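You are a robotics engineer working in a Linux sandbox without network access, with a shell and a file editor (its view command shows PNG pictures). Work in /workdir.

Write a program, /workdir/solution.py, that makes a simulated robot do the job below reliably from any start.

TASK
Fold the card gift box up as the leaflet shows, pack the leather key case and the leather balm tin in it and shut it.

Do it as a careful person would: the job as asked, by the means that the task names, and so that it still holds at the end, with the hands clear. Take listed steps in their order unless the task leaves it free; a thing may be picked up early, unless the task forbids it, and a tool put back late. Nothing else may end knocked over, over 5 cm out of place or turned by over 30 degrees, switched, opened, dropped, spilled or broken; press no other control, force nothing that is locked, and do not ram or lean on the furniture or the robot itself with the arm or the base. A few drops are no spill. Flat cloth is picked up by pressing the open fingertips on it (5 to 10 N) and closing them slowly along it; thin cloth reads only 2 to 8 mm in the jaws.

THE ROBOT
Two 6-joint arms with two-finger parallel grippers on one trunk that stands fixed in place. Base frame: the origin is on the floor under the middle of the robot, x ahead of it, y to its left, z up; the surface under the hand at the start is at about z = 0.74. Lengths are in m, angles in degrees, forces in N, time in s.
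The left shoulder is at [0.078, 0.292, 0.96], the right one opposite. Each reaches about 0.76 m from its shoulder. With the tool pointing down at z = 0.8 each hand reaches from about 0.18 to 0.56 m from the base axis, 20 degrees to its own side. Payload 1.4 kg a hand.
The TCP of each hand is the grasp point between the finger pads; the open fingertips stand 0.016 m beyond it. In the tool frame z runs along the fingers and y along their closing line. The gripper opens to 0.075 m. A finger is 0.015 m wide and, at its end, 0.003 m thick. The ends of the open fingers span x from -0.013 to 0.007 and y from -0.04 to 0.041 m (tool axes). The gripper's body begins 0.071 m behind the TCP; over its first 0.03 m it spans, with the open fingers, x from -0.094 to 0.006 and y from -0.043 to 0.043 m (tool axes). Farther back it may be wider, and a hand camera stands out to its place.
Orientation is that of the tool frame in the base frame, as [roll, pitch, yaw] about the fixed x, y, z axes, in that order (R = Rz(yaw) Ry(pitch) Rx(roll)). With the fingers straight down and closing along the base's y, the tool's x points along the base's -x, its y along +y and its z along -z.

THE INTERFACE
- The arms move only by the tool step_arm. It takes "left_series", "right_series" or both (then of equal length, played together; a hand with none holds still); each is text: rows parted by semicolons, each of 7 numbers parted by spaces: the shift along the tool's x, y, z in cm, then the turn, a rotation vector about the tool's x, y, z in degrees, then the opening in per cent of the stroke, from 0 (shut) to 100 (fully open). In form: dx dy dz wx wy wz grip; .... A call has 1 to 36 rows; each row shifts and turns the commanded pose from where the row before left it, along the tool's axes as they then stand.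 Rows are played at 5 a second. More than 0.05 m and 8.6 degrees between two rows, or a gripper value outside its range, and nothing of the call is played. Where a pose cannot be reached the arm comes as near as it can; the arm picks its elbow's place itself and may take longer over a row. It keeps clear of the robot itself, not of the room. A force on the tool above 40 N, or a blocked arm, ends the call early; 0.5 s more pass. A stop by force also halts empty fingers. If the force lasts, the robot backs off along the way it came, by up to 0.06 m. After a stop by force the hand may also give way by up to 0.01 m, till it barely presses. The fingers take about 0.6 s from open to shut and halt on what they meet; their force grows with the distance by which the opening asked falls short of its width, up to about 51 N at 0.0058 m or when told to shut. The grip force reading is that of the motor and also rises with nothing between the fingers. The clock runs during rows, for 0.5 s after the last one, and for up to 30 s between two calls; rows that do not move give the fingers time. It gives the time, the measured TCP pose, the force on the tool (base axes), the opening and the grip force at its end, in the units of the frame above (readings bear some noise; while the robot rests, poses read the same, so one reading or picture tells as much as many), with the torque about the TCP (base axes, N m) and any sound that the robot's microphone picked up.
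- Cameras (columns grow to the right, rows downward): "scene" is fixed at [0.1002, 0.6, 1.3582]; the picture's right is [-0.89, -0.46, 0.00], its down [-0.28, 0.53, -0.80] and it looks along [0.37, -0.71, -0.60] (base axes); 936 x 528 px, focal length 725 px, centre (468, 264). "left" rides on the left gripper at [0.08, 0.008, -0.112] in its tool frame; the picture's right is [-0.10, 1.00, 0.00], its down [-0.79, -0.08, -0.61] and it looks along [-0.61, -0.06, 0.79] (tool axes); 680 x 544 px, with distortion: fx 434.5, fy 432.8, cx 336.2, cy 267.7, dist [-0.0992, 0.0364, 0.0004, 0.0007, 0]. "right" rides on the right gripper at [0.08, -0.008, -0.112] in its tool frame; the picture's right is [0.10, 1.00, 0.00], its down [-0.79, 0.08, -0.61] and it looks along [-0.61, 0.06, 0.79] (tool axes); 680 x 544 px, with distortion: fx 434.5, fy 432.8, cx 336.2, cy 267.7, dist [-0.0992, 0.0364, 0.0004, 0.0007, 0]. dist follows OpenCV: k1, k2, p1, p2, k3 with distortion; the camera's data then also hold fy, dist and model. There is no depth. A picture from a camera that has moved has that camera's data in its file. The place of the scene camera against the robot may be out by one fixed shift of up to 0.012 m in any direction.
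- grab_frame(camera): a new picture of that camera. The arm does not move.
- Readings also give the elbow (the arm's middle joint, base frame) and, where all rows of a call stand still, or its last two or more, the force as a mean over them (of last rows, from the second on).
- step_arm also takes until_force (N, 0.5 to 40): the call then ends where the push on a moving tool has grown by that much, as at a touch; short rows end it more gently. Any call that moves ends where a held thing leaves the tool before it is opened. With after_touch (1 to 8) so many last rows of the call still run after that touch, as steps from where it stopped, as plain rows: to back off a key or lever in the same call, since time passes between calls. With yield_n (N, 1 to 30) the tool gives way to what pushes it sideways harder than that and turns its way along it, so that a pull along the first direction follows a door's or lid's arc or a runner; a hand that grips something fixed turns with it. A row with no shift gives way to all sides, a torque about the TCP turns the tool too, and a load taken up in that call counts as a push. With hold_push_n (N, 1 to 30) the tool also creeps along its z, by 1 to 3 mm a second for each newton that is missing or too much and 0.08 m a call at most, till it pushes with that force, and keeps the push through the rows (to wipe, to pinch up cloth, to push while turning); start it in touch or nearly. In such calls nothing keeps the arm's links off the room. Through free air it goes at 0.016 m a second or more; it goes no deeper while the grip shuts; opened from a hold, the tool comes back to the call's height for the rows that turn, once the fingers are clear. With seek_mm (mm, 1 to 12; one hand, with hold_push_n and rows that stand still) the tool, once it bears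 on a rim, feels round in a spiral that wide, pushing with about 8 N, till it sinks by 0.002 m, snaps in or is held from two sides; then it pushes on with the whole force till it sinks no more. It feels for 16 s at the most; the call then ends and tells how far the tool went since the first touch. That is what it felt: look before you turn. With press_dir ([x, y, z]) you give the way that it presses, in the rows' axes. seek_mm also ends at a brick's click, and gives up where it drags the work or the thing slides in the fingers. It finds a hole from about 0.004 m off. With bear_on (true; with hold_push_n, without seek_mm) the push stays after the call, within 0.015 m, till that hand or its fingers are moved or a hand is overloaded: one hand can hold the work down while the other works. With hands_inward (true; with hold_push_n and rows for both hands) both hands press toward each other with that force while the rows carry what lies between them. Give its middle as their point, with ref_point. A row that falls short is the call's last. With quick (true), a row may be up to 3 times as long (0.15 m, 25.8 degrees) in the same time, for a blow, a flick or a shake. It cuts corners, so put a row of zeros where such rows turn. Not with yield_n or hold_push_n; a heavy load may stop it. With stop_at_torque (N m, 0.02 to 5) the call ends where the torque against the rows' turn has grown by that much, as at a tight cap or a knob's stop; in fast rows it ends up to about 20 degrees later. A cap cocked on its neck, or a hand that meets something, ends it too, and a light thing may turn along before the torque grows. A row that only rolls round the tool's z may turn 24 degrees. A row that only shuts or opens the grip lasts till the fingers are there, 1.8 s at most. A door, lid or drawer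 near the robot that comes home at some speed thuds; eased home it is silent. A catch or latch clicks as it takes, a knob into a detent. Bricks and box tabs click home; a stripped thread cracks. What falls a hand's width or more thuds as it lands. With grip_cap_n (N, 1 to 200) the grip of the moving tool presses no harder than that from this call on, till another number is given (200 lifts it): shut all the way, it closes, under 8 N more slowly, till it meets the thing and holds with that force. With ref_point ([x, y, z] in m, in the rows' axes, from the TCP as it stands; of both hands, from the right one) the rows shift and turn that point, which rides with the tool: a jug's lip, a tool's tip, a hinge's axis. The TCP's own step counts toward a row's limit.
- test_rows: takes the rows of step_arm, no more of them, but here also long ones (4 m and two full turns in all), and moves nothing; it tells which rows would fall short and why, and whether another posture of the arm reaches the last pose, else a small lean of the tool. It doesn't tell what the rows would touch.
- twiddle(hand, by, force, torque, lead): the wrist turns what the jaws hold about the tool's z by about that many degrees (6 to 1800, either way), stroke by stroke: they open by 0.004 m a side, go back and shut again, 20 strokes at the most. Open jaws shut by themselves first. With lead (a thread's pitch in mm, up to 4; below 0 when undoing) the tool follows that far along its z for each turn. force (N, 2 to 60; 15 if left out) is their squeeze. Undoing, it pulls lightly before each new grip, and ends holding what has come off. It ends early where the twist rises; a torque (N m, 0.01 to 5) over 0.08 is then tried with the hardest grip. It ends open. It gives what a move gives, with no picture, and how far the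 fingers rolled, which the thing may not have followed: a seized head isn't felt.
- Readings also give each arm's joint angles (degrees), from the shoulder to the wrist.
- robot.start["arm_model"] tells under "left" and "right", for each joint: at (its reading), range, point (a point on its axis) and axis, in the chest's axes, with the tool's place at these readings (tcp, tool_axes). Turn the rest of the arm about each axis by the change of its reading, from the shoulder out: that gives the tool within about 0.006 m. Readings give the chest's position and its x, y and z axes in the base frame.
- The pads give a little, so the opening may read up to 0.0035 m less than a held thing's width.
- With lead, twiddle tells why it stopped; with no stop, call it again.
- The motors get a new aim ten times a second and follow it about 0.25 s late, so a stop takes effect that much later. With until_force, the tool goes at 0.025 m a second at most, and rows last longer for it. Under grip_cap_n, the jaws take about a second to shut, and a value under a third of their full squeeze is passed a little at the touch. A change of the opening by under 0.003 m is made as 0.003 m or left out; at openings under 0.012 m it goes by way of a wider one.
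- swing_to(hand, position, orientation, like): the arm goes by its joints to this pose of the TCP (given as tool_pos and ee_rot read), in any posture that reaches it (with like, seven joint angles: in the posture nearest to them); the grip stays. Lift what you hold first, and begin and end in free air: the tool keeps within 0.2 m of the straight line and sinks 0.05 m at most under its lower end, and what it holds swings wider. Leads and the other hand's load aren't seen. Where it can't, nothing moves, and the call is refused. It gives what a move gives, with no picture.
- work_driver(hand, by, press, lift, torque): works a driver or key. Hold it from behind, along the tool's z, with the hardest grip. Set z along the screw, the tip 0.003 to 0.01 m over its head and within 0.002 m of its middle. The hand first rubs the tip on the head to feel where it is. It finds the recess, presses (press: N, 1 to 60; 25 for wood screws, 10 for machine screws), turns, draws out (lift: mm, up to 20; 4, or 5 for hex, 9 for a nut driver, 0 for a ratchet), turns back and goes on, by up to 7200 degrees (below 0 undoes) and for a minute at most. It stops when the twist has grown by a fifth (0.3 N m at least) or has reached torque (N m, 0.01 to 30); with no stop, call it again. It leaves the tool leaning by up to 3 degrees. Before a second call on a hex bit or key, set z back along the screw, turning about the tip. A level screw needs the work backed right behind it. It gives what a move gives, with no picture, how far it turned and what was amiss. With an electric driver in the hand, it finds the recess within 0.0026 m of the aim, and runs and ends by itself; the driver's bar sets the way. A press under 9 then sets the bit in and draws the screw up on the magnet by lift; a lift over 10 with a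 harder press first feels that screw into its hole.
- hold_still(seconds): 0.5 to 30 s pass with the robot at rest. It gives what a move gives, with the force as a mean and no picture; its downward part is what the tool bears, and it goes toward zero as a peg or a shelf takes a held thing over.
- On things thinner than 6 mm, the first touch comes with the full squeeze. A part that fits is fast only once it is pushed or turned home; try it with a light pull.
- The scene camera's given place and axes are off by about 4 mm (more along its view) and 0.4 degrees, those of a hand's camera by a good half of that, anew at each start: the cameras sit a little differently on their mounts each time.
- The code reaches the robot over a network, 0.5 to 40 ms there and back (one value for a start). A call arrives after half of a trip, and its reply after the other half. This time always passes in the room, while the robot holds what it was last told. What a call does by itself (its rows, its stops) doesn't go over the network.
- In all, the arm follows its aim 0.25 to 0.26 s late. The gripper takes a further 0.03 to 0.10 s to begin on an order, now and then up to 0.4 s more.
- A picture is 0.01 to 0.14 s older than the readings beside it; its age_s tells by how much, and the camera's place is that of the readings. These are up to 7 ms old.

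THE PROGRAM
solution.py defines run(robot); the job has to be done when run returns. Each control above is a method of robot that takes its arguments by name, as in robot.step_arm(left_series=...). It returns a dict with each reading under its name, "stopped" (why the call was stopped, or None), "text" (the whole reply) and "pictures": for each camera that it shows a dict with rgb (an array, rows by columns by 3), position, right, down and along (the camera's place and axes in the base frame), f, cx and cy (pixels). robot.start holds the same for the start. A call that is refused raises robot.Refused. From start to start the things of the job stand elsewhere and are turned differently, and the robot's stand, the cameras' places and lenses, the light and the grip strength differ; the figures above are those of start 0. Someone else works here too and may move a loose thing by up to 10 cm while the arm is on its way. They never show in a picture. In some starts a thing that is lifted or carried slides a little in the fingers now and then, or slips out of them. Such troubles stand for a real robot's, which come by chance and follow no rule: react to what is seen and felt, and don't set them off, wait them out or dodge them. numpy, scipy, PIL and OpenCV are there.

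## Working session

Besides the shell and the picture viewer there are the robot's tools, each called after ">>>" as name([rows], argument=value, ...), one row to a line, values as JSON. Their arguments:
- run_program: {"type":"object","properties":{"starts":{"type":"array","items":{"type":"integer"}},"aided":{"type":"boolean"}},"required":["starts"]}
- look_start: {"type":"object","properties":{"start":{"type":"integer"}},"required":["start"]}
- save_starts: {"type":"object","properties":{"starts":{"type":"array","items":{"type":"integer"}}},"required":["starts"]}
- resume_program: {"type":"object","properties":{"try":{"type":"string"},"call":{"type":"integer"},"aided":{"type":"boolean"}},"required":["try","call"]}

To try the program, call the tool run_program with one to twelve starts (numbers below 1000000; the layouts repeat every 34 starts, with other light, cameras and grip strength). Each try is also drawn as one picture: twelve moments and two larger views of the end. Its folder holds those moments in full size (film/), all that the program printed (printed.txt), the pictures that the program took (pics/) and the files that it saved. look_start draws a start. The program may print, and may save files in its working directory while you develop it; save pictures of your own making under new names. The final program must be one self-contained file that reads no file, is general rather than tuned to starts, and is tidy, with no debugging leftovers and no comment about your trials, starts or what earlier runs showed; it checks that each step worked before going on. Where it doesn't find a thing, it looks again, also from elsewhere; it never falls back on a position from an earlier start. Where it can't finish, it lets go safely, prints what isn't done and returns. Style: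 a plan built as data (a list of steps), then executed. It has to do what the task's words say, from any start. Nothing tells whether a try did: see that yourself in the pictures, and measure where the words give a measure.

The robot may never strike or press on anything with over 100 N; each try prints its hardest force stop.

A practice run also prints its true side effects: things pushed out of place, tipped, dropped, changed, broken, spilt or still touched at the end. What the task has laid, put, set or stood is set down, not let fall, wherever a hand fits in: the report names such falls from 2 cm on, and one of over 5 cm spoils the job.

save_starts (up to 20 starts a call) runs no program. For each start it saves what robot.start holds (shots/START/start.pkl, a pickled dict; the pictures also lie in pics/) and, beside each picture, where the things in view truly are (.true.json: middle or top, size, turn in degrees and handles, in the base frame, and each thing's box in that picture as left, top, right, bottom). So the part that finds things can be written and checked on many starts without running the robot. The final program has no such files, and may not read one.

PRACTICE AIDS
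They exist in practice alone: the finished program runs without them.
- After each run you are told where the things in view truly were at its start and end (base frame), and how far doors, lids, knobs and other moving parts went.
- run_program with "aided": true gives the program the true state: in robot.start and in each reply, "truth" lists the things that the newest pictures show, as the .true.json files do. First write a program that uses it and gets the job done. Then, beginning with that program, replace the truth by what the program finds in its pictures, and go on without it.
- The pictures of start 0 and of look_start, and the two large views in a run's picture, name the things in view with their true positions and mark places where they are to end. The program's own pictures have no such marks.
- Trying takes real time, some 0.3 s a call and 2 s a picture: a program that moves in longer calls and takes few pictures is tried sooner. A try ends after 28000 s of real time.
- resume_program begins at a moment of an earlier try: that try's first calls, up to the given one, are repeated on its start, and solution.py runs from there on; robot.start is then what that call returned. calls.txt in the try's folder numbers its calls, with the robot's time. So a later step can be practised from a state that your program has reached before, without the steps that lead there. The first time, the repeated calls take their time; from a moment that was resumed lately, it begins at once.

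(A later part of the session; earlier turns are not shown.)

>>> run_program(starts=[13,14,15,16,17,18,19,21,22,28,29,30], aided=true)

```text
start 13: the program ran to its end; ended at 924 s after 401 calls; force stops 0; side effects: none; picture: runs/054_start13/film.png
truly, at the start (base frame, m): card gift box middle [0.479, -0.077, 0.741], turned -177.0 degrees; leather key case middle [0.576, 0.225, 0.75], turned 139.0 degrees; card gift box inside top [0.479, -0.079, 0.743], turned -177.0 degrees; leather balm tin middle [0.473, 0.246, 0.75], turned -63.0 degrees; card gift box right lid wing middle [0.388, -0.264, 0.741], turned to 0.0 degrees (shut 90.0, open 0.0); card gift box lid flap middle [0.492, -0.339, 0.741], turned to 0.0 degrees (shut 90.0, open 0.0); card gift box lid middle [0.488, -0.256, 0.741], turned to -0.0 degrees (shut 90.0, open 0.0); card gift box right back ear middle [0.372, -0.175, 0.741], turned to 0.0 degrees (shut 90.0, open 0.0); card gift box back wall middle [0.484, -0.169, 0.741], turned to -0.0 degrees (shut 90.0, open 0.0)
truly, at the end (base frame, m): card gift box middle [0.398, 0.014, 0.741], turned 180.0 degrees; card gift box right front ear middle [0.341, 0.078, 0.767], turned to 89.6 degrees (shut 90.0, open 0.0); card gift box wall top middle [0.398, 0.078, 0.793], turned to 88.3 degrees (shut 90.0, open 0.0); card gift box front wall middle [0.398, 0.081, 0.767], turned to 89.4 degrees (shut 90.0, open 0.0)
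truly, parts that move: card gift box right lid wing turns from 90 (shut) to 0 (open) degrees: 0 at the start, 0 to 160.2 on the way, 90.4 at the end; card gift box lid flap turns from 90 (shut) to 0 (open) degrees: 0 at the start, 0 to 123.2 on the way, 86.3 at the end; card gift box lid turns from 90 (shut) to 0 (open) degrees: -0 at the start, -0.6 to 93.5 on the way, 93.5 at the end; card gift box right back ear turns from 90 (shut) to 0 (open) degrees: 0 at the start, -26.9 to 155.5 on the way, 89.5 at the end; card gift box back wall turns from 90 (shut) to 0 (open) degrees: -0 at the start, -2 to 90.5 on the way, 87.6 at the end; card gift box right side turns from 90 (shut) to 0 (open) degrees: -0 at the start, -0 to 147.7 on the way, 89.8 at the end; card gift box left lid wing turns from 90 (shut) to 0 (open) degrees: 0 at the start, 0 to 164.2 on the way, 95.4 at the end; card gift box inner wall turns from 90 (shut) to 0 (open) degrees: -0 at the start, -0 to 100.3 on the way, 90.9 at the end

start 14: the program ran to its end; ended at 292 s after 146 calls; force stops 0; side effects: none; picture: runs/054_start14/film.png
truly, at the start (base frame, m): card gift box middle [0.431, -0.07, 0.741], turned -174.0 degrees; leather key case middle [0.534, 0.201, 0.75], turned 120.0 degrees; card gift box inside top [0.431, -0.072, 0.743], turned -174.0 degrees; leather balm tin middle [0.417, 0.195, 0.75], turned -72.0 degrees; card gift box right side middle [0.32, -0.082, 0.741], turned to -0.0 degrees (shut 90.0, open 0.0); card gift box right back ear middle [0.329, -0.173, 0.741], turned to 0.0 degrees (shut 90.0, open 0.0); card gift box right front ear middle [0.31, 0.01, 0.741], turned to -0.0 degrees (shut 90.0, open 0.0); card gift box right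 lid wing middle [0.35, -0.262, 0.741], turned to 0.0 degrees (shut 90.0, open 0.0); card gift box back wall middle [0.441, -0.162, 0.741], turned to -0.0 degrees (shut 90.0, open 0.0); card gift box front wall middle [0.421, 0.022, 0.741], turned to -0.0 degrees (shut 90.0, open 0.0); card gift box lid middle [0.45, -0.248, 0.741], turned to -0.0 degrees (shut 90.0, open 0.0); card gift box wall top middle [0.418, 0.05, 0.741], turned to -0.0 degrees (shut 90.0, open 0.0); card gift box inner wall middle [0.415, 0.079, 0.741], turned to -0.0 degrees (shut 90.0, open 0.0); card gift box left side middle [0.543, -0.058, 0.741], turned to -0.0 degrees (shut 90.0, open 0.0); card gift box lid flap middle [0.459, -0.33, 0.741], turned to 0.0 degrees (shut 90.0, open 0.0); card gift box left back ear middle [0.552, -0.149, 0.741], turned to 0.0 degrees (shut 90.0, open 0.0)
truly, at the end (base frame, m): card gift box middle [0.397, -0.075, 0.742], turned -171.0 degrees; leather key case middle [0.45, 0.372, 0.75], turned -179.0 degrees; card gift box inside top [0.397, -0.077, 0.743], turned -171.0 degrees; leather balm tin middle [0.344, 0.373, 0.75], turned -73.0 degrees; card gift box right lid wing middle [0.327, -0.271, 0.742], turned to 0.0 degrees (shut 90.0, open 0.0); card gift box lid flap middle [0.439, -0.333, 0.741], turned to 0.0 degrees (shut 90.0, open 0.0); card gift box right back ear middle [0.301, -0.184, 0.742], turned to 0.3 degrees (shut 90.0, open 0.0); card gift box lid middle [0.426, -0.252, 0.742], turned to -0.0 degrees (shut 90.0, open 0.0); card gift box back wall middle [0.412, -0.166, 0.742], turned to 0.0 degrees (shut 90.0, open 0.0); card gift box left lid wing middle [0.526, -0.239, 0.742], turned to 0.9 degrees (shut 90.0, open 0.0);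 card gift box right side middle [0.286, -0.093, 0.742], turned to 0.2 degrees (shut 90.0, open 0.0)
truly, parts that move: card gift box right side turns from 90 (shut) to 0 (open) degrees: -0 at the start, -0 to 0.2 on the way, 0.2 at the end; card gift box right back ear turns from 90 (shut) to 0 (open) degrees: 0 at the start, 0 to 0.3 on the way, 0.3 at the end; card gift box right front ear turns from 90 (shut) to 0 (open) degrees: -0 at the start, -0 to 0.2 on the way, 0.2 at the end; card gift box right lid wing turns from 90 (shut) to 0 (open) degrees: 0 at the start, 0 to 0 on the way, 0 at the end; card gift box back wall turns from 90 (shut) to 0 (open) degrees: -0 at the start, -0 to 0.8 on the way, 0 at the end; card gift box front wall turns from 90 (shut) to 0 (open) degrees: -0 at the start, -0 to 0.5 on the way, 0.2 at the end; card gift box lid turns from 90 (shut) to 0 (open) degrees: -0 at the start, -0.2 to 0.1 on the way, -0 at the end; card gift box wall top turns from 90 (shut) to 0 (open) degrees: -0 at the start, -0 to 0.1 on the way, 0.1 at the end
Trying to fold the other side up: the right hand has missed the wall
Trying to fold the other side up: no hand reaches a wall
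Trying to fold the other side up: no hand reaches a wall
Trying to fold the other side up: no hand reaches a wall

start 15: the program ran to its end; ended at 952 s after 408 calls; force stops 1, the hardest at 40 N; side effects: none; picture: runs/054_start15/film.png
truly, at the start (base frame, m): card gift box middle [0.46, -0.148, 0.741], turned -153.0 degrees; leather key case middle [0.514, 0.144, 0.75], turned 115.0 degrees; card gift box inside top [0.46, -0.149, 0.743], turned -153.0 degrees; leather balm tin middle [0.392, 0.195, 0.75], turned -76.0 degrees; card gift box right front ear middle [0.318, -0.117, 0.741], turned to -0.0 degrees (shut 90.0, open 0.0); card gift box right side middle [0.36, -0.199, 0.741], turned to -0.0 degrees (shut 90.0, open 0.0); card gift box front wall middle [0.417, -0.066, 0.741], turned to -0.0 degrees (shut 90.0, open 0.0); card gift box wall top middle [0.404, -0.04, 0.741], turned to -0.0 degrees (shut 90.0, open 0.0); card gift box inner wall middle [0.391, -0.015, 0.741], turned to -0.0 degrees (shut 90.0, open 0.0); card gift box right back ear middle [0.402, -0.281, 0.741], turned to 0.0 degrees (shut 90.0, open 0.0); card gift box back wall middle [0.502, -0.23, 0.741], turned to -0.0 degrees (shut 90.0, open 0.0); card gift box left front ear middle [0.516, -0.014, 0.741], turned to -0.0 degrees (shut 90.0, open 0.0); card gift box left side middle [0.559, -0.096, 0.741], turned to -0.0 degrees (shut 90.0, open 0.0); card gift box right lid wing middle [0.454, -0.356, 0.741], turned to 0.0 degrees (shut 90.0, open 0.0); card gift box lid middle [0.542, -0.307, 0.741], turned to -0.0 degrees (shut 90.0, open 0.0); card gift box left back ear middle [0.601, -0.178, 0.741], turned to 0.0 degrees (shut 90.0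, open 0.0)
truly, at the end (base frame, m): card gift box middle [0.395, 0.017, 0.741], turned -180.0 degrees; card gift box right front ear middle [0.337, 0.08, 0.767], turned to 89.6 degrees (shut 90.0, open 0.0); card gift box wall top middle [0.394, 0.081, 0.793], turned to 87.5 degrees (shut 90.0, open 0.0)
truly, parts that move: card gift box right front ear turns from 90 (shut) to 0 (open) degrees: -0 at the start, -26.1 to 152.5 on the way, 89.6 at the end; card gift box right side turns from 90 (shut) to 0 (open) degrees: -0 at the start, -0 to 147.5 on the way, 89.8 at the end; card gift box front wall turns from 90 (shut) to 0 (open) degrees: -0 at the start, -1.6 to 90.4 on the way, 89.4 at the end; card gift box wall top turns from 90 (shut) to 0 (open) degrees: -0 at the start, -0.3 to 97.5 on the way, 87.5 at the end; card gift box inner wall turns from 90 (shut) to 0 (open) degrees: -0 at the start, -0 to 101.4 on the way, 91.7 at the end; card gift box right back ear turns from 90 (shut) to 0 (open) degrees: 0 at the start, -26.4 to 156 on the way, 89.5 at the end; card gift box back wall turns from 90 (shut) to 0 (open) degrees: -0 at the start, -1.6 to 90.5 on the way, 87.6 at the end; card gift box left front ear turns from 90 (shut) to 0 (open) degrees: -0 at the start, -28 to 146 on the way, 89.6 at the end
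Trying to fold the other side up: the robot stopped early (stopped in row 11 (right hand): the force on the tool passed its limit at 40 N (the readings are from after the stop); the commanded pose is now the measured one)

start 16: the program ran to its end; ended at 914 s after 406 calls; force stops 2, the hardest at 40 N; side effects: none; picture: runs/054_start16/film.png
truly, at the start (base frame, m): card gift box middle [0.35, -0.06, 0.741], turned 157.0 degrees; leather key case middle [0.453, 0.205, 0.75], turned 30.0 degrees; card gift box inside top [0.349, -0.062, 0.743], turned 157.0 degrees; leather balm tin middle [0.35, 0.193, 0.75], turned -74.0 degrees; card gift box back wall middle [0.313, -0.145, 0.741], turned to -0.0 degrees (shut 90.0, open 0.0); card gift box right side middle [0.246, -0.016, 0.741], turned to -0.0 degrees (shut 90.0, open 0.0); card gift box right back ear middle [0.21, -0.101, 0.741], turned to 0.0 degrees (shut 90.0, open 0.0); card gift box left side middle [0.453, -0.105, 0.741], turned to -0.0 degrees (shut 90.0, open 0.0); card gift box left back ear middle [0.416, -0.189, 0.741], turned to 0.0 degrees (shut 90.0, open 0.0); card gift box front wall middle [0.386, 0.024, 0.741], turned to -0.0 degrees (shut 90.0, open 0.0); card gift box lid middle [0.279, -0.225, 0.741], turned to 0.0 degrees (shut 90.0, open 0.0); card gift box wall top middle [0.397, 0.051, 0.741], turned to -0.0 degrees (shut 90.0, open 0.0); card gift box right lid wing middle [0.185, -0.188, 0.741], turned to 0.0 degrees (shut 90.0, open 0.0); card gift box right front ear middle [0.283, 0.069, 0.741], turned to -0.0 degrees (shut 90.0, open 0.0); card gift box inner wall middle [0.409, 0.077, 0.741], turned to -0.0 degrees (shut 90.0, open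 0.0); card gift box left lid wing middle [0.371, -0.268, 0.741], turned to 0.0 degrees (shut 90.0, open 0.0)
truly, at the end (base frame, m): card gift box middle [0.392, 0.011, 0.741], turned 179.0 degrees; card gift box right front ear middle [0.335, 0.075, 0.767], turned to 89.6 degrees (shut 90.0, open 0.0); card gift box wall top middle [0.392, 0.074, 0.793], turned to 87.4 degrees (shut 90.0, open 0.0); card gift box front wall middle [0.392, 0.078, 0.767], turned to 89.4 degrees (shut 90.0, open 0.0); card gift box right back ear middle [0.333, -0.052, 0.767], turned to 89.5 degrees (shut 90.0, open 0.0)
truly, parts that move: card gift box back wall turns from 90 (shut) to 0 (open) degrees: -0 at the start, -1.3 to 90.5 on the way, 87.6 at the end; card gift box right side turns from 90 (shut) to 0 (open) degrees: -0 at the start, -0 to 147.9 on the way, 89.8 at the end; card gift box right back ear turns from 90 (shut) to 0 (open) degrees: 0 at the start, -27 to 155.5 on the way, 89.5 at the end; card gift box left side turns from 90 (shut) to 0 (open) degrees: -0 at the start, -0 to 148.3 on the way, 89.8 at the end; card gift box left back ear turns from 90 (shut) to 0 (open) degrees: 0 at the start, -27.8 to 153.9 on the way, 89.5 at the end; card gift box front wall turns from 90 (shut) to 0 (open) degrees: -0 at the start, -2.2 to 90.4 on the way, 89.4 at the end; card gift box lid turns from 90 (shut) to 0 (open) degrees: 0 at the start, -0.4 to 93.4 on the way, 93.4 at the end; card gift box wall top turns from 90 (shut) to 0 (open) degrees: -0 at the start, -0.2 to 97.4 on the way, 87.4 at the end
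Trying to fold the other side up: the robot stopped early (stopped in row 8 (right hand): the force on the tool passed its limit at 40 N (the readings are from after the stop); the commanded pose is now the measured one)
Trying to roll the front wall over the ears: the robot stopped early (stopped in row 7 (left hand): the force on the tool passed its limit at 40 N (the readings are from after the stop); the commanded pose is now the measured one)

start 17: the program ran to its end; ended at 928 s after 401 calls; force stops 0; side effects: none; picture: runs/054_start17/film.png
truly, at the start (base frame, m): card gift box middle [0.435, -0.008, 0.741], turned 175.0 degrees; leather key case middle [0.573, 0.26, 0.75], turned -68.0 degrees; card gift box inside top [0.435, -0.01, 0.743], turned 175.0 degrees; leather balm tin middle [0.423, 0.246, 0.75], turned -89.0 degrees; card gift box right back ear middle [0.315, -0.09, 0.741], turned to 0.0 degrees (shut 90.0, open 0.0); card gift box right side middle [0.323, 0.002, 0.741], turned to -0.0 degrees (shut 90.0, open 0.0); card gift box right lid wing middle [0.319, -0.181, 0.741], turned to 0.0 degrees (shut 90.0, open 0.0); card gift box back wall middle [0.427, -0.1, 0.741], turned to -0.0 degrees (shut 90.0, open 0.0); card gift box lid middle [0.419, -0.187, 0.741], turned to -0.0 degrees (shut 90.0, open 0.0); card gift box right front ear middle [0.331, 0.094, 0.741], turned to -0.0 degrees (shut 90.0, open 0.0); card gift box front wall middle [0.443, 0.084, 0.741], turned to -0.0 degrees (shut 90.0, open 0.0); card gift box lid flap middle [0.412, -0.269, 0.741], turned to 0.0 degrees (shut 90.0, open 0.0); card gift box left back ear middle [0.539, -0.109, 0.741], turned to 0.0 degrees (shut 90.0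, open 0.0); card gift box wall top middle [0.446, 0.113, 0.741], turned to -0.0 degrees (shut 90.0, open 0.0); card gift box left lid wing middle [0.52, -0.198, 0.741], turned to 0.0 degrees (shut 90.0, open 0.0); card gift box left side middle [0.547, -0.018, 0.741], turned to -0.0 degrees (shut 90.0, open 0.0)
truly, at the end (base frame, m): card gift box middle [0.392, 0.014, 0.741], turned 179.0 degrees; card gift box right front ear middle [0.336, 0.079, 0.767], turned to 89.6 degrees (shut 90.0, open 0.0); card gift box wall top middle [0.393, 0.078, 0.793], turned to 85.4 degrees (shut 90.0, open 0.0); card gift box front wall middle [0.393, 0.081, 0.767], turned to 89.5 degrees (shut 90.0, open 0.0)
truly, parts that move: card gift box right back ear turns from 90 (shut) to 0 (open) degrees: 0 at the start, -27.8 to 155.8 on the way, 89.5 at the end; card gift box right side turns from 90 (shut) to 0 (open) degrees: -0 at the start, -0 to 147.9 on the way, 89.8 at the end; card gift box right lid wing turns from 90 (shut) to 0 (open) degrees: 0 at the start, 0 to 160.2 on the way, 93.4 at the end; card gift box back wall turns from 90 (shut) to 0 (open) degrees: -0 at the start, -1.5 to 90.5 on the way, 87.6 at the end; card gift box lid turns from 90 (shut) to 0 (open) degrees: -0 at the start, -0.4 to 93.9 on the way, 93.9 at the end; card gift box right front ear turns from 90 (shut) to 0 (open) degrees: -0 at the start, -27.4 to 152.6 on the way, 89.6 at the end; card gift box front wall turns from 90 (shut) to 0 (open) degrees: -0 at the start, -3.5 to 90.5 on the way, 89.5 at the end; card gift box lid flap turns from 90 (shut) to 0 (open) degrees: 0 at the start, 0 to 117.8 on the way, 85.9 at the end

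start 18: the program ran to its end; ended at 918 s after 400 calls; force stops 1, the hardest at 40 N; side effects: none; picture: runs/054_start18/film.png
truly, at the start (base frame, m): card gift box middle [0.475, -0.043, 0.741], turned -175.0 degrees; leather key case middle [0.587, 0.223, 0.75], turned 161.0 degrees; card gift box inside top [0.475, -0.045, 0.743], turned -175.0 degrees; leather balm tin middle [0.428, 0.226, 0.75], turned -55.0 degrees; card gift box right lid wing middle [0.39, -0.234, 0.741], turned to 0.0 degrees (shut 90.0, open 0.0); card gift box lid flap middle [0.498, -0.304, 0.741], turned to 0.0 degrees (shut 90.0, open 0.0); card gift box lid middle [0.49, -0.222, 0.741], turned to -0.0 degrees (shut 90.0, open 0.0); card gift box right back ear middle [0.371, -0.144, 0.741], turned to 0.0 degrees (shut 90.0, open 0.0); card gift box back wall middle [0.483, -0.135, 0.741], turned to -0.0 degrees (shut 90.0, open 0.0)
truly, at the end (base frame, m): card gift box middle [0.392, 0.013, 0.741], turned 179.0 degrees; card gift box right front ear middle [0.336, 0.077, 0.767], turned to 89.6 degrees (shut 90.0, open 0.0); card gift box wall top middle [0.393, 0.076, 0.793], turned to 89.5 degrees (shut 90.0, open 0.0)
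truly, parts that move: card gift box right lid wing turns from 90 (shut) to 0 (open) degrees: 0 at the start, 0 to 159.3 on the way, 93 at the end; card gift box lid flap turns from 90 (shut) to 0 (open) degrees: 0 at the start, 0 to 120.8 on the way, 86.3 at the end; card gift box lid turns from 90 (shut) to 0 (open) degrees: -0 at the start, -0.2 to 93.4 on the way, 93.4 at the end; card gift box right back ear turns from 90 (shut) to 0 (open) degrees: 0 at the start, -11 to 156.3 on the way, 89.5 at the end; card gift box back wall turns from 90 (shut) to 0 (open) degrees: -0 at the start, -3.5 to 90.5 on the way, 87.6 at the end; card gift box right side turns from 90 (shut) to 0 (open) degrees: -0 at the start, -0 to 141.5 on the way, 89.7 at the end; card gift box inner wall turns from 90 (shut) to 0 (open) degrees: -0 at the start, -0 to 109 on the way, 89.7 at the end; card gift box right front ear turns from 90 (shut) to 0 (open) degrees: -0 at the start, -10.8 to 152.6 on the way, 89.6 at the end
Trying to roll the front wall over the ears: the robot stopped early (stopped in row 7 (left hand): the force on the tool passed its limit at 40 N (the readings are from after the stop); the commanded pose is now the measured one)

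start 19: the program ran to its end; ended at 935 s after 399 calls; force stops 0; side effects: none; picture: runs/054_start19/film.png
truly, at the start (base frame, m): card gift box middle [0.429, -0.101, 0.741], turned -150.0 degrees; leather key case middle [0.566, 0.169, 0.75], turned -83.0 degrees; card gift box inside top [0.43, -0.103, 0.743], turned -150.0 degrees; leather balm tin middle [0.43, 0.129, 0.75], turned -94.0 degrees; card gift box right side middle [0.332, -0.158, 0.741], turned to -0.0 degrees (shut 90.0, open 0.0); card gift box right back ear middle [0.379, -0.237, 0.741], turned to 0.0 degrees (shut 90.0, open 0.0); card gift box right front ear middle [0.286, -0.078, 0.741], turned to -0.0 degrees (shut 90.0, open 0.0); card gift box back wall middle [0.476, -0.181, 0.741], turned to -0.0 degrees (shut 90.0, open 0.0); card gift box front wall middle [0.382, -0.022, 0.741], turned to -0.0 degrees (shut 90.0, open 0.0); card gift box right lid wing middle [0.434, -0.31, 0.741], turned to 0.0 degrees (shut 90.0, open 0.0); card gift box wall top middle [0.368, 0.003, 0.741], turned to -0.0 degrees (shut 90.0, open 0.0); card gift box lid middle [0.52, -0.256, 0.741], turned to -0.0 degrees (shut 90.0, open 0.0); card gift box inner wall middle [0.353, 0.028, 0.741], turned to -0.0 degrees (shut 90.0, open 0.0); card gift box left side middle [0.526, -0.044, 0.741], turned to -0.0 degrees (shut 90.0, open 0.0); card gift box left back ear middle [0.572, -0.124, 0.741], turned to 0.0 degrees (shut 90.0, open 0.0); card gift box left front ear middle [0.479, 0.035, 0.741], turned to -0.0 degrees (shut 90.0, open 0.0)
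truly, at the end (base frame, m): card gift box middle [0.398, 0.011, 0.741], turned 180.0 degrees; card gift box right front ear middle [0.341, 0.074, 0.767], turned to 89.6 degrees (shut 90.0, open 0.0); card gift box wall top middle [0.398, 0.074, 0.793], turned to 86.9 degrees (shut 90.0, open 0.0); card gift box front wall middle [0.398, 0.078, 0.767], turned to 89.4 degrees (shut 90.0, open 0.0)
truly, parts that move: card gift box right side turns from 90 (shut) to 0 (open) degrees: -0 at the start, -0 to 147.7 on the way, 89.8 at the end; card gift box right back ear turns from 90 (shut) to 0 (open) degrees: 0 at the start, -27.1 to 155.4 on the way, 89.5 at the end; card gift box right front ear turns from 90 (shut) to 0 (open) degrees: -0 at the start, -26.7 to 152.7 on the way, 89.6 at the end; card gift box back wall turns from 90 (shut) to 0 (open) degrees: -0 at the start, -1.3 to 90.5 on the way, 87.6 at the end; card gift box front wall turns from 90 (shut) to 0 (open) degrees: -0 at the start, -1.5 to 90.4 on the way, 89.4 at the end; card gift box right lid wing turns from 90 (shut) to 0 (open) degrees: 0 at the start, 0 to 160.7 on the way, 93.8 at the end; card gift box wall top turns from 90 (shut) to 0 (open) degrees: -0 at the start, -0.3 to 97.3 on the way, 86.9 at the end; card gift box lid turns from 90 (shut) to 0 (open) degrees: -0 at the start, -1.6 to 93.4 on the way, 93.4 at the end
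Trying to put the balm tin aside: the balm tin is not between the fingers

start 21: the program ran to its end; ended at 919 s after 394 calls; force stops 0; side effects: none; picture: runs/054_start21/film.png
truly, at the start (base frame, m): card gift box middle [0.39, -0.143, 0.741], turned 158.0 degrees; leather key case middle [0.486, 0.19, 0.75], turned -92.0 degrees; card gift box inside top [0.39, -0.145, 0.743], turned 158.0 degrees; leather balm tin middle [0.388, 0.19, 0.75], turned -87.0 degrees; card gift box right back ear middle [0.252, -0.188, 0.741], turned to 0.0 degrees (shut 90.0, open 0.0); card gift box right side middle [0.286, -0.102, 0.741], turned to -0.0 degrees (shut 90.0, open 0.0); card gift box back wall middle [0.356, -0.229, 0.741], turned to -0.0 degrees (shut 90.0, open 0.0); card gift box right lid wing middle [0.23, -0.276, 0.741], turned to 0.0 degrees (shut 90.0, open 0.0); card gift box lid middle [0.325, -0.31, 0.741], turned to -0.0 degrees (shut 90.0, open 0.0); card gift box right front ear middle [0.32, -0.016, 0.741], turned to -0.0 degrees (shut 90.0, open 0.0); card gift box front wall middle [0.424, -0.058, 0.741], turned to -0.0 degrees (shut 90.0, open 0.0); card gift box left back ear middle [0.461, -0.27, 0.741], turned to 0.0 degrees (shut 90.0, open 0.0); card gift box wall top middle [0.435, -0.031, 0.741], turned to -0.0 degrees (shut 90.0, open 0.0); card gift box left side middle [0.495, -0.185, 0.741], turned to -0.0 degrees (shut 90.0, open 0.0); card gift box lid flap middle [0.294, -0.387, 0.741], turned to 0.0 degrees (shut 90.0, open 0.0); card gift box left lid wing middle [0.417, -0.35, 0.741], turned to 0.0 degrees (shut 90.0, open 0.0)
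truly, at the end (base frame, m): card gift box middle [0.397, 0.014, 0.741], turned -179.0 degrees; card gift box right front ear middle [0.339, 0.076, 0.767], turned to 89.6 degrees (shut 90.0, open 0.0); card gift box wall top middle [0.396, 0.077, 0.793], turned to 86.8 degrees (shut 90.0, open 0.0); card gift box front wall middle [0.396, 0.081, 0.767], turned to 89.4 degrees (shut 90.0, open 0.0)
truly, parts that move: card gift box right back ear turns from 90 (shut) to 0 (open) degrees: 0 at the start, -26.5 to 155.8 on the way, 89.5 at the end; card gift box right side turns from 90 (shut) to 0 (open) degrees: -0 at the start, -0 to 147.5 on the way, 89.8 at the end; card gift box back wall turns from 90 (shut) to 0 (open) degrees: -0 at the start, -2.9 to 90.5 on the way, 87.6 at the end; card gift box right lid wing turns from 90 (shut) to 0 (open) degrees: 0 at the start, 0 to 156.4 on the way, 90 at the end; card gift box lid turns from 90 (shut) to 0 (open) degrees: -0 at the start, -0.5 to 93.1 on the way, 93.1 at the end; card gift box right front ear turns from 90 (shut) to 0 (open) degrees: -0 at the start, -26.1 to 152.4 on the way, 89.6 at the end; card gift box front wall turns from 90 (shut) to 0 (open) degrees: -0 at the start, -1.7 to 90.4 on the way, 89.4 at the end; card gift box left back ear turns from 90 (shut) to 0 (open) degrees: 0 at the start, -30.3 to 150.5 on the way, 89.5 at the end
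Trying to put the balm tin aside: the balm tin is not between the fingers

start 22: the program ran to its end; ended at 917 s after 387 calls; force stops 0; side effects: none; picture: runs/054_start22/film.png
truly, at the start (base frame, m): card gift box middle [0.458, -0.222, 0.741], turned -155.0 degrees; leather key case middle [0.59, 0.088, 0.75], turned -56.0 degrees; card gift box inside top [0.459, -0.223, 0.743], turned -155.0 degrees; leather balm tin middle [0.489, 0.077, 0.75], turned -74.0 degrees; card gift box right side middle [0.357, -0.27, 0.741], turned to -0.0 degrees (shut 90.0, open 0.0); card gift box right front ear middle [0.317, -0.186, 0.741], turned to -0.0 degrees (shut 90.0, open 0.0); card gift box right back ear middle [0.396, -0.353, 0.741], turned to 0.0 degrees (shut 90.0, open 0.0); card gift box front wall middle [0.419, -0.138, 0.741], turned to -0.0 degrees (shut 90.0, open 0.0); card gift box back wall middle [0.498, -0.305, 0.741], turned to -0.0 degrees (shut 90.0, open 0.0); card gift box wall top middle [0.406, -0.112, 0.741], turned to -0.0 degrees (shut 90.0, open 0.0); card gift box inner wall middle [0.394, -0.087, 0.741], turned to -0.0 degrees (shut 90.0, open 0.0); card gift box right lid wing middle [0.445, -0.43, 0.741], turned to 0.0 degrees (shut 90.0, open 0.0); card gift box left side middle [0.56, -0.174, 0.741], turned to -0.0 degrees (shut 90.0, open 0.0); card gift box lid middle [0.535, -0.384, 0.741], turned to -0.0 degrees (shut 90.0, open 0.0); card gift box left front ear middle [0.52, -0.09, 0.741], turned to -0.0 degrees (shut 90.0, open 0.0); card gift box left back ear middle [0.599, -0.257, 0.741], turned to 0.0 degrees (shut 90.0, open 0.0)
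truly, at the end (base frame, m): card gift box middle [0.405, 0.018, 0.741], turned 180.0 degrees; card gift box right front ear middle [0.348, 0.082, 0.767], turned to 89.6 degrees (shut 90.0, open 0.0); card gift box wall top middle [0.405, 0.081, 0.793], turned to 84.9 degrees (shut 90.0, open 0.0); card gift box front wall middle [0.405, 0.085, 0.767], turned to 89.5 degrees (shut 90.0, open 0.0)
truly, parts that move: card gift box right side turns from 90 (shut) to 0 (open) degrees: -0 at the start, -0 to 147.4 on the way, 89.8 at the end; card gift box right front ear turns from 90 (shut) to 0 (open) degrees: -0 at the start, -25.7 to 152.5 on the way, 89.6 at the end; card gift box right back ear turns from 90 (shut) to 0 (open) degrees: 0 at the start, -26 to 155.8 on the way, 89.5 at the end; card gift box front wall turns from 90 (shut) to 0 (open) degrees: -0 at the start, -1.7 to 90.4 on the way, 89.5 at the end; card gift box back wall turns from 90 (shut) to 0 (open) degrees: -0 at the start, -1.4 to 90.5 on the way, 87.6 at the end; card gift box wall top turns from 90 (shut) to 0 (open) degrees: -0 at the start, -0.3 to 96.6 on the way, 84.9 at the end; card gift box inner wall turns from 90 (shut) to 0 (open) degrees: -0 at the start, -0.1 to 100.9 on the way, 94.3 at the end; card gift box right lid wing turns from 90 (shut) to 0 (open) degrees: 0 at the start, 0 to 161 on the way, 93.6 at the end

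start 28: the program ran to its end; ended at 983 s after 409 calls; force stops 1, the hardest at 40 N; side effects: none; picture: runs/054_start28/film.png
truly, at the start (base frame, m): card gift box middle [0.472, -0.182, 0.741], turned 174.0 degrees; leather key case middle [0.536, 0.063, 0.75], turned -62.0 degrees; card gift box inside top [0.471, -0.184, 0.743], turned 174.0 degrees; leather balm tin middle [0.375, 0.083, 0.75], turned -66.0 degrees; card gift box right side middle [0.36, -0.171, 0.741], turned to -0.0 degrees (shut 90.0, open 0.0); card gift box right back ear middle [0.351, -0.262, 0.741], turned to 0.0 degrees (shut 90.0, open 0.0); card gift box right front ear middle [0.37, -0.079, 0.741], turned to -0.0 degrees (shut 90.0, open 0.0); card gift box right lid wing middle [0.353, -0.353, 0.741], turned to 0.0 degrees (shut 90.0, open 0.0); card gift box back wall middle [0.462, -0.274, 0.741], turned to -0.0 degrees (shut 90.0, open 0.0); card gift box front wall middle [0.481, -0.09, 0.741], turned to -0.0 degrees (shut 90.0, open 0.0); card gift box lid middle [0.453, -0.36, 0.741], turned to -0.0 degrees (shut 90.0, open 0.0); card gift box wall top middle [0.484, -0.062, 0.741], turned to -0.0 degrees (shut 90.0, open 0.0); card gift box inner wall middle [0.487, -0.033, 0.741], turned to -0.0 degrees (shut 90.0, open 0.0); card gift box lid flap middle [0.445, -0.442, 0.741], turned to 0.0 degrees (shut 90.0, open 0.0); card gift box left side middle [0.583, -0.194, 0.741], turned to -0.0 degrees (shut 90.0, open 0.0); card gift box left back ear middle [0.574, -0.285, 0.741], turned to 0.0 degrees (shut 90.0, open 0.0)
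truly, at the end (base frame, m): card gift box middle [0.403, 0.017, 0.741], turned -180.0 degrees; card gift box right front ear middle [0.346, 0.08, 0.767], turned to 89.6 degrees (shut 90.0, open 0.0); card gift box wall top middle [0.403, 0.08, 0.793], turned to 86.5 degrees (shut 90.0, open 0.0); card gift box front wall middle [0.403, 0.083, 0.767], turned to 89.4 degrees (shut 90.0, open 0.0); card gift box inner wall middle [0.403, 0.076, 0.768], turned to 92.7 degrees (shut 90.0, open 0.0)
truly, parts that move: card gift box right side turns from 90 (shut) to 0 (open) degrees: -0 at the start, -0 to 147.6 on the way, 89.8 at the end; card gift box right back ear turns from 90 (shut) to 0 (open) degrees: 0 at the start, -26.9 to 155.7 on the way, 89.5 at the end; card gift box right front ear turns from 90 (shut) to 0 (open) degrees: -0 at the start, -26.5 to 152.5 on the way, 89.6 at the end; card gift box right lid wing turns from 90 (shut) to 0 (open) degrees: 0 at the start, 0 to 161.4 on the way, 93.8 at the end; card gift box back wall turns from 90 (shut) to 0 (open) degrees: -0 at the start, -1.5 to 90.5 on the way, 87.6 at the end; card gift box front wall turns from 90 (shut) to 0 (open) degrees: -0 at the start, -0.6 to 90.5 on the way, 89.4 at the end; card gift box lid turns from 90 (shut) to 0 (open) degrees: -0 at the start, -1.6 to 93.3 on the way, 93.3 at the end; card gift box wall top turns from 90 (shut) to 0 (open) degrees: -0 at the start, -0.1 to 97.5 on the way, 86.5 at the end
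Trying to fold one side up: the robot stopped early (stopped in row 12 (right hand): the arm was blocked (hand on something outside); the commanded pose is now the measured one)
Trying to fold one side up: the robot stopped early (stopped in row 11 (right hand): the force on the tool passed its limit at 40 N (the readings are from after the stop); the commanded pose is now the measured one)

start 29: the program ran to its end; ended at 937 s after 405 calls; force stops 0; side effects: none; picture: runs/054_start29/film.png
truly, at the start (base frame, m): card gift box middle [0.47, -0.132, 0.741], turned -159.0 degrees; leather key case middle [0.592, 0.126, 0.75], turned 42.0 degrees; card gift box inside top [0.47, -0.133, 0.743], turned -159.0 degrees; leather balm tin middle [0.436, 0.123, 0.75], turned -103.0 degrees; card gift box right lid wing middle [0.442, -0.338, 0.741], turned to 0.0 degrees (shut 90.0, open 0.0); card gift box right back ear middle [0.399, -0.258, 0.741], turned to 0.0 degrees (shut 90.0, open 0.0); card gift box right side middle [0.365, -0.173, 0.741], turned to -0.0 degrees (shut 90.0, open 0.0); card gift box lid flap middle [0.565, -0.376, 0.741], turned to 0.0 degrees (shut 90.0, open 0.0); card gift box lid middle [0.535, -0.299, 0.741], turned to -0.0 degrees (shut 90.0, open 0.0); card gift box back wall middle [0.503, -0.218, 0.741], turned to -0.0 degrees (shut 90.0, open 0.0); card gift box right front ear middle [0.332, -0.087, 0.741], turned to -0.0 degrees (shut 90.0, open 0.0)
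truly, at the end (base frame, m): card gift box middle [0.402, 0.011, 0.741], turned -179.0 degrees; card gift box right front ear middle [0.344, 0.074, 0.767], turned to 89.6 degrees (shut 90.0, open 0.0); card gift box wall top middle [0.401, 0.074, 0.793], turned to 87.4 degrees (shut 90.0, open 0.0); card gift box front wall middle [0.401, 0.078, 0.767], turned to 89.4 degrees (shut 90.0, open 0.0)
truly, parts that move: card gift box right lid wing turns from 90 (shut) to 0 (open) degrees: 0 at the start, 0 to 161.2 on the way, 93.3 at the end; card gift box right back ear turns from 90 (shut) to 0 (open) degrees: 0 at the start, -24.3 to 156.2 on the way, 89.5 at the end; card gift box right side turns from 90 (shut) to 0 (open) degrees: -0 at the start, -0 to 146.8 on the way, 89.8 at the end; card gift box lid flap turns from 90 (shut) to 0 (open) degrees: 0 at the start, 0 to 117.2 on the way, 86.6 at the end; card gift box lid turns from 90 (shut) to 0 (open) degrees: -0 at the start, -2 to 93.1 on the way, 93.1 at the end; card gift box back wall turns from 90 (shut) to 0 (open) degrees: -0 at the start, -2.2 to 90.5 on the way, 87.6 at the end; card gift box right front ear turns from 90 (shut) to 0 (open) degrees: -0 at the start, -24 to 152.8 on the way, 89.6 at the end; card gift box front wall turns from 90 (shut) to 0 (open) degrees: -0 at the start, -1.9 to 90.4 on the way, 89.4 at the end
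Trying to put the balm tin aside: the balm tin is not between the fingers

start 30: the program ran to its end; ended at 903 s after 383 calls; force stops 0; side effects: none; picture: runs/054_start30/film.png
truly, at the start (base frame, m): card gift box middle [0.457, -0.19, 0.741], turned 178.0 degrees; leather key case middle [0.535, 0.077, 0.75], turned -108.0 degrees; card gift box inside top [0.457, -0.191, 0.743], turned 178.0 degrees; leather balm tin middle [0.436, 0.061, 0.75], turned -97.0 degrees; card gift box lid flap middle [0.447, -0.451, 0.741], turned to 0.0 degrees (shut 90.0, open 0.0); card gift box right lid wing middle [0.349, -0.368, 0.741], turned to 0.0 degrees (shut 90.0, open 0.0); card gift box lid middle [0.45, -0.369, 0.741], turned to -0.0 degrees (shut 90.0, open 0.0); card gift box right back ear middle [0.342, -0.277, 0.741], turned to 0.0 degrees (shut 90.0, open 0.0); card gift box left lid wing middle [0.551, -0.376, 0.741], turned to 0.0 degrees (shut 90.0, open 0.0); card gift box back wall middle [0.454, -0.282, 0.741], turned to -0.0 degrees (shut 90.0, open 0.0); card gift box right side middle [0.345, -0.185, 0.741], turned to -0.0 degrees (shut 90.0, open 0.0); card gift box left back ear middle [0.565, -0.286, 0.741], turned to 0.0 degrees (shut 90.0, open 0.0)
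truly, at the end (base frame, m): card gift box middle [0.406, 0.016, 0.741], turned -179.0 degrees; card gift box right front ear middle [0.348, 0.079, 0.767], turned to 89.6 degrees (shut 90.0, open 0.0); card gift box wall top middle [0.405, 0.08, 0.793], turned to 87.8 degrees (shut 90.0, open 0.0); card gift box front wall middle [0.405, 0.083, 0.767], turned to 89.4 degrees (shut 90.0, open 0.0); card gift box inner wall middle [0.405, 0.076, 0.768], turned to 91.4 degrees (shut 90.0, open 0.0); card gift box lid flap middle [0.405, 0.072, 0.769], turned to 86.2 degrees (shut 90.0, open 0.0)
truly, parts that move: card gift box lid flap turns from 90 (shut) to 0 (open) degrees: 0 at the start, 0 to 119.3 on the way, 86.2 at the end; card gift box right lid wing turns from 90 (shut) to 0 (open) degrees: 0 at the start, 0 to 154.4 on the way, 89.2 at the end; card gift box lid turns from 90 (shut) to 0 (open) degrees: -0 at the start, -0.8 to 93.6 on the way, 93.6 at the end; card gift box right back ear turns from 90 (shut) to 0 (open) degrees: 0 at the start, -25.7 to 155.9 on the way, 89.7 at the end; card gift box left lid wing turns from 90 (shut) to 0 (open) degrees: 0 at the start, 0 to 161 on the way, 92.3 at the end; card gift box back wall turns from 90 (shut) to 0 (open) degrees: -0 at the start, -1.6 to 90.5 on the way, 87.6 at the end; card gift box right side turns from 90 (shut) to 0 (open) degrees: -0 at the start, -0 to 147.3 on the way, 89.8 at the end; card gift box left back ear turns from 90 (shut) to 0 (open) degrees: 0 at the start, -31.9 to 149.3 on the way, 89.5 at the end
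Trying to fold one side up: the robot stopped early (stopped in row 12 (right hand): the arm was blocked (hand on something outside); the commanded pose is now the measured one)
```

```bash
cd /workdir; python3 dev/brief.py 054_start14 "fold one side" "turn the front" | cut -c1-170 | head -90
```

```text
== 054_start14
STEP fold one side up call 64 t=114 07:19:52
 chose grip:1 R (0, 10, 25) room 18
 67 look R m0.000 s7063 426 -76 186 s-=-0 | err [-1 1] -0.2 s-=-0 m0.000 
 chose grip:1 R (0, 10, 25) room 17
 68 prise:11 R[-98 30 6] a[-12 -3 1] F[13 4 1] g75.0/0 | 426 -74 186 
 72 prise:14 R[-108 27 -9] a[-2 1 10] F[-3 -2 21] g74.5/0 | 427 -74 186 
 73 prise:17 R[-104 26 -8] a[-1 1 9] F[-5 -2 19] g70.1/14 | 427 -74 186 
 74 prise:25 R[-92 27 3] a[-8 0 11] F[-6 -1 18] g65.9/8 | 427 -74 186 s-=31 
 75 prise:33 R[-120 21 5] a[16 6 -4] F[2 1 24] g74.3/0 | 427 -74 186 s-=10 
 76 prise:17 R[-103 25 -6] a[1 3 7] F[0 0 19] g67.8/13 | 427 -74 186 
 77 prise:25 R[-94 27 4] a[-6 0 10] F[-2 -1 18] g61.9/8 | 427 -74 186 s-=39 
 78 prise:33 R[-124 21 7] a[19 7 -6] F[3 1 23] g74.3/0 | 427 -74 186 s-=15 
 79 prise:34 R[-105 28 27] a[-2 -1 4] F[3 1 -2] g75.0/0 | 425 -75 186 
 81 look R m0.000 s6747 413 -83 186 s-=-1 | err [14 7] 0.1 s-=15 m0.041 
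 chose grip:1 R (180, 0, 0) room 13
 82 prise:11 R[-96 6 16] a[-2 0 1] F[0 -1 1] g75.0/0 | 425 -75 186 
 85 prise:14 R[-95 8 -8] a[-3 -1 8] F[-2 -1 22] g74.8/0 | 425 -75 186 s-=3 tilt3
 86 prise:17 R[-95 8 -8] a[3 -1 9] F[-4 -1 19] g57.3/7 | 425 -75 186 s-=-0 
 87 prise:25 R[-70 8 -4] a[-23 -2 16] F[-1 0 18] g9.0/0 | 427 -75 186 s-=8 
 88 prise:34 R[-92 4 44] a[1 2 -2] F[1 1 -3] g14.9/0 | 428 -75 186 
 90 look R m0.000 s7117 429 -75 186 s-=9 | err [0 0] -0.2 s-=8 m0.000 
 chose grip:1 R (180, 0, 0) room 14
 91 prise:11 R[-109 -1 13] a[-3 1 4] F[-12 -3 -1] g75.0/0 | 428 -75 186 
 95 prise:14 R[-107 1 -10] a[-5 0 10] F[-1 0 21] g74.8/0 | 428 -75 186 
 96 prise:17 R[-101 1 -10] a[-4 0 10] F[-6 -1 19] g69.9/10 | 429 -75 186 
 97 prise:25 R[-100 2 2] a[-6 -3 11] F[-4 0 17] g53.1/8 | 423 -77 186 s-=34 
 98 prise:33 R[-129 -3 0] a[16 1 0] F[2 2 22] g73.9/0 | 421 -77 186 s-=15 
 99 prise:17 R[-108 0 -9] a[-2 -2 10] F[-6 -1 19] g51.4/14 | 421 -77 186 
 100 prise:25 R[-101 2 -1] a[-17 -4 12] F[-3 1 19] g50.2/8 | 421 -77 186 s-=36 
 101 prise:33 R[-137 -6 10] a[14 5 -9] F[2 1 26] g61.7/0 | 421 -77 186 s-=15 
 102 prise:34 R[-124 -2 30] a[-1 0 0] F[2 1 -1] g67.6/0 | 420 -77 186 
 104 look R m0.000 s7214 422 -77 185 s-=16 | err [-2 0] -0.1 s-=15 m0.000 
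 chose grip:1 R (0, 10, 25) room 17
 105 stand_up:10 R[-114 25 31] a[0 0 0] F[0 -1 1] g74.8/0 | 420 -77 186 
 106 stand_up:18 R[-103 26 36] a[4 -2 0] F[-1 0 2] g6.5/14 | 409 -80 186 s-=70 
 107 overbend:10 R[-53 25 18] a[1 1 0] F[-3 -1 7] g3.8/51 | 424 -77 187 s-=142 fe-=-10 be-=-10 
 109 overbend:15 R[-88 27 67] a[2 1 0] F[-12 -5 -1] g44.5/0 | 423 -76 186 s-=86 fe-=-12 be-=-13 
 111 look R m0.003 s6249 425 -76 186 s-=89 | err [-1 0] -0.4 s-=86 m0.000 
STEP fold the other side up call 111 t=232 07:22:29
 112 take_wall:2 R[-128 23 34] a[8 -1 -4] F[-2 -1 2] g0.0/39 | 391 -80 189 s-=40 fe-=-3 be-=-3 tilt1
PRINT Trying to fold the other side up: the right hand has missed the wall
 113 relieve:3 L[75 -546 210] a[0 -1 0] F[1 0 -1] g74.5/0 | 390 -80 189 tilt1
 114 relieve:3 R[-129 24 35] a[0 0 -2] F[-6 -2 1] g0.0/39 | 390 -80 189 tilt1
 115 back_off:5 R[-139 19 97] a[11 5 0] F[16 7 -3] g0.0/39 | 390 -80 189 s-=64 fe-=-9 be-=-9 
 117 relieve:3 R[217 340 211] a[-2 3 2] F[1 -1 -1] g0.0/39 | 391 -80 189 
 118 relieve:3 L[76 -547 210] a[0 0 0] F[0 0 -1] g74.5/0 | 391 -80 189 
 119 back_off:5 L[76 -547 210] a[0 0 0] F[1 0 -1] g74.5/0 | 391 -80 189 
 121 look L m0.000 s5413 390 -78 189 s+=0 s-=67 | err [0 -2] -0.2 s+=0 s-=64 m0.000 
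PRINT Trying to fold the other side up: no hand reaches a wall
 122 relieve:3 L[46 -79 218] a[1 0 -1] F[2 -3 -1] g74.5/0 | 390 -80 189 
 123 relieve:3 R[219 339 211] a[0 1 0] F[-1 0 0] g0.0/39 | 390 -80 189 
 124 back_off:5 R[219 339 211] a[0 1 0] F[-1 1 1] g0.0/39 | 390 -80 189 
 125 relieve:3 R[220 338 210] a[-1 2 1] F[0 -1 -1] g0.0/39 | 390 -80 189 
 126 relieve:3 L[45 -79 219] a[1 0 0] F[1 -3 -2] g74.5/0 | 390 -80 189 
 127 back_off:5 L[45 -79 219] a[1 0 -1] F[1 -3 -2] g74.5/0 | 390 -80 189 
 130 look L m0.000 s5377 390 -78 189 s+=0 s-=66 | err [0 -2] -0.2 s+=0 s-=64 m0.000 
PRINT Trying to fold the other side up: no hand reaches a wall
 131 relieve:3 L[74 -86 218] a[1 1 0] F[2 -2 -2] g74.5/0 | 390 -80 189 
 132 relieve:3 R[220 337 210] a[0 0 0] F[-1 0 1] g0.0/39 | 390 -80 189 
 133 back_off:5 R[220 337 210] a[0 0 0] F[0 1 1] g0.0/39 | 390 -80 189 
 134 relieve:3 R[221 337 209] a[0 1 1] F[0 1 0] g0.0/39 | 390 -80 189 
 135 relieve:3 L[74 -85 219] a[1 0 -1] F[1 -2 0] g74.5/0 | 390 -80 189 
 136 back_off:5 L[74 -85 219] a[1 0 -1] F[1 -2 -1] g74.5/0 | 390 -80 189 
 139 look L m0.000 s5376 390 -78 189 s+=0 s-=66 | err [0 -2] -0.2 s+=0 s-=64 m0.000 
PRINT Trying to fold the other side up: no hand reaches a wall
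 140 relieve:3 L[73 -85 219] a[1 1 -1] F[0 -2 -1] g74.5/0 | 390 -80 189 
 141 relieve:3 R[221 336 209] a[0 0 0] F[0 1 1] g0.0/39 | 390 -80 189 
 142 back_off:5 R[221 336 209] a[0 0 0] F[0 1 0] g0.0/39 | 390 -80 189 
 143 relieve:3 R[221 336 209] a[0 0 0] F[0 0 0] g0.0/39 | 390 -80 189 
 144 relieve:3 L[73 -85 221] a[1 0 -1] F[2 -2 -1] g74.5/0 | 390 -80 189 
 145 back_off:5 L[73 -85 221] a[1 0 -1] F[1 -2 -1] g74.5/0 | 390 -80 189 
GAVE UP fold the other side up
```

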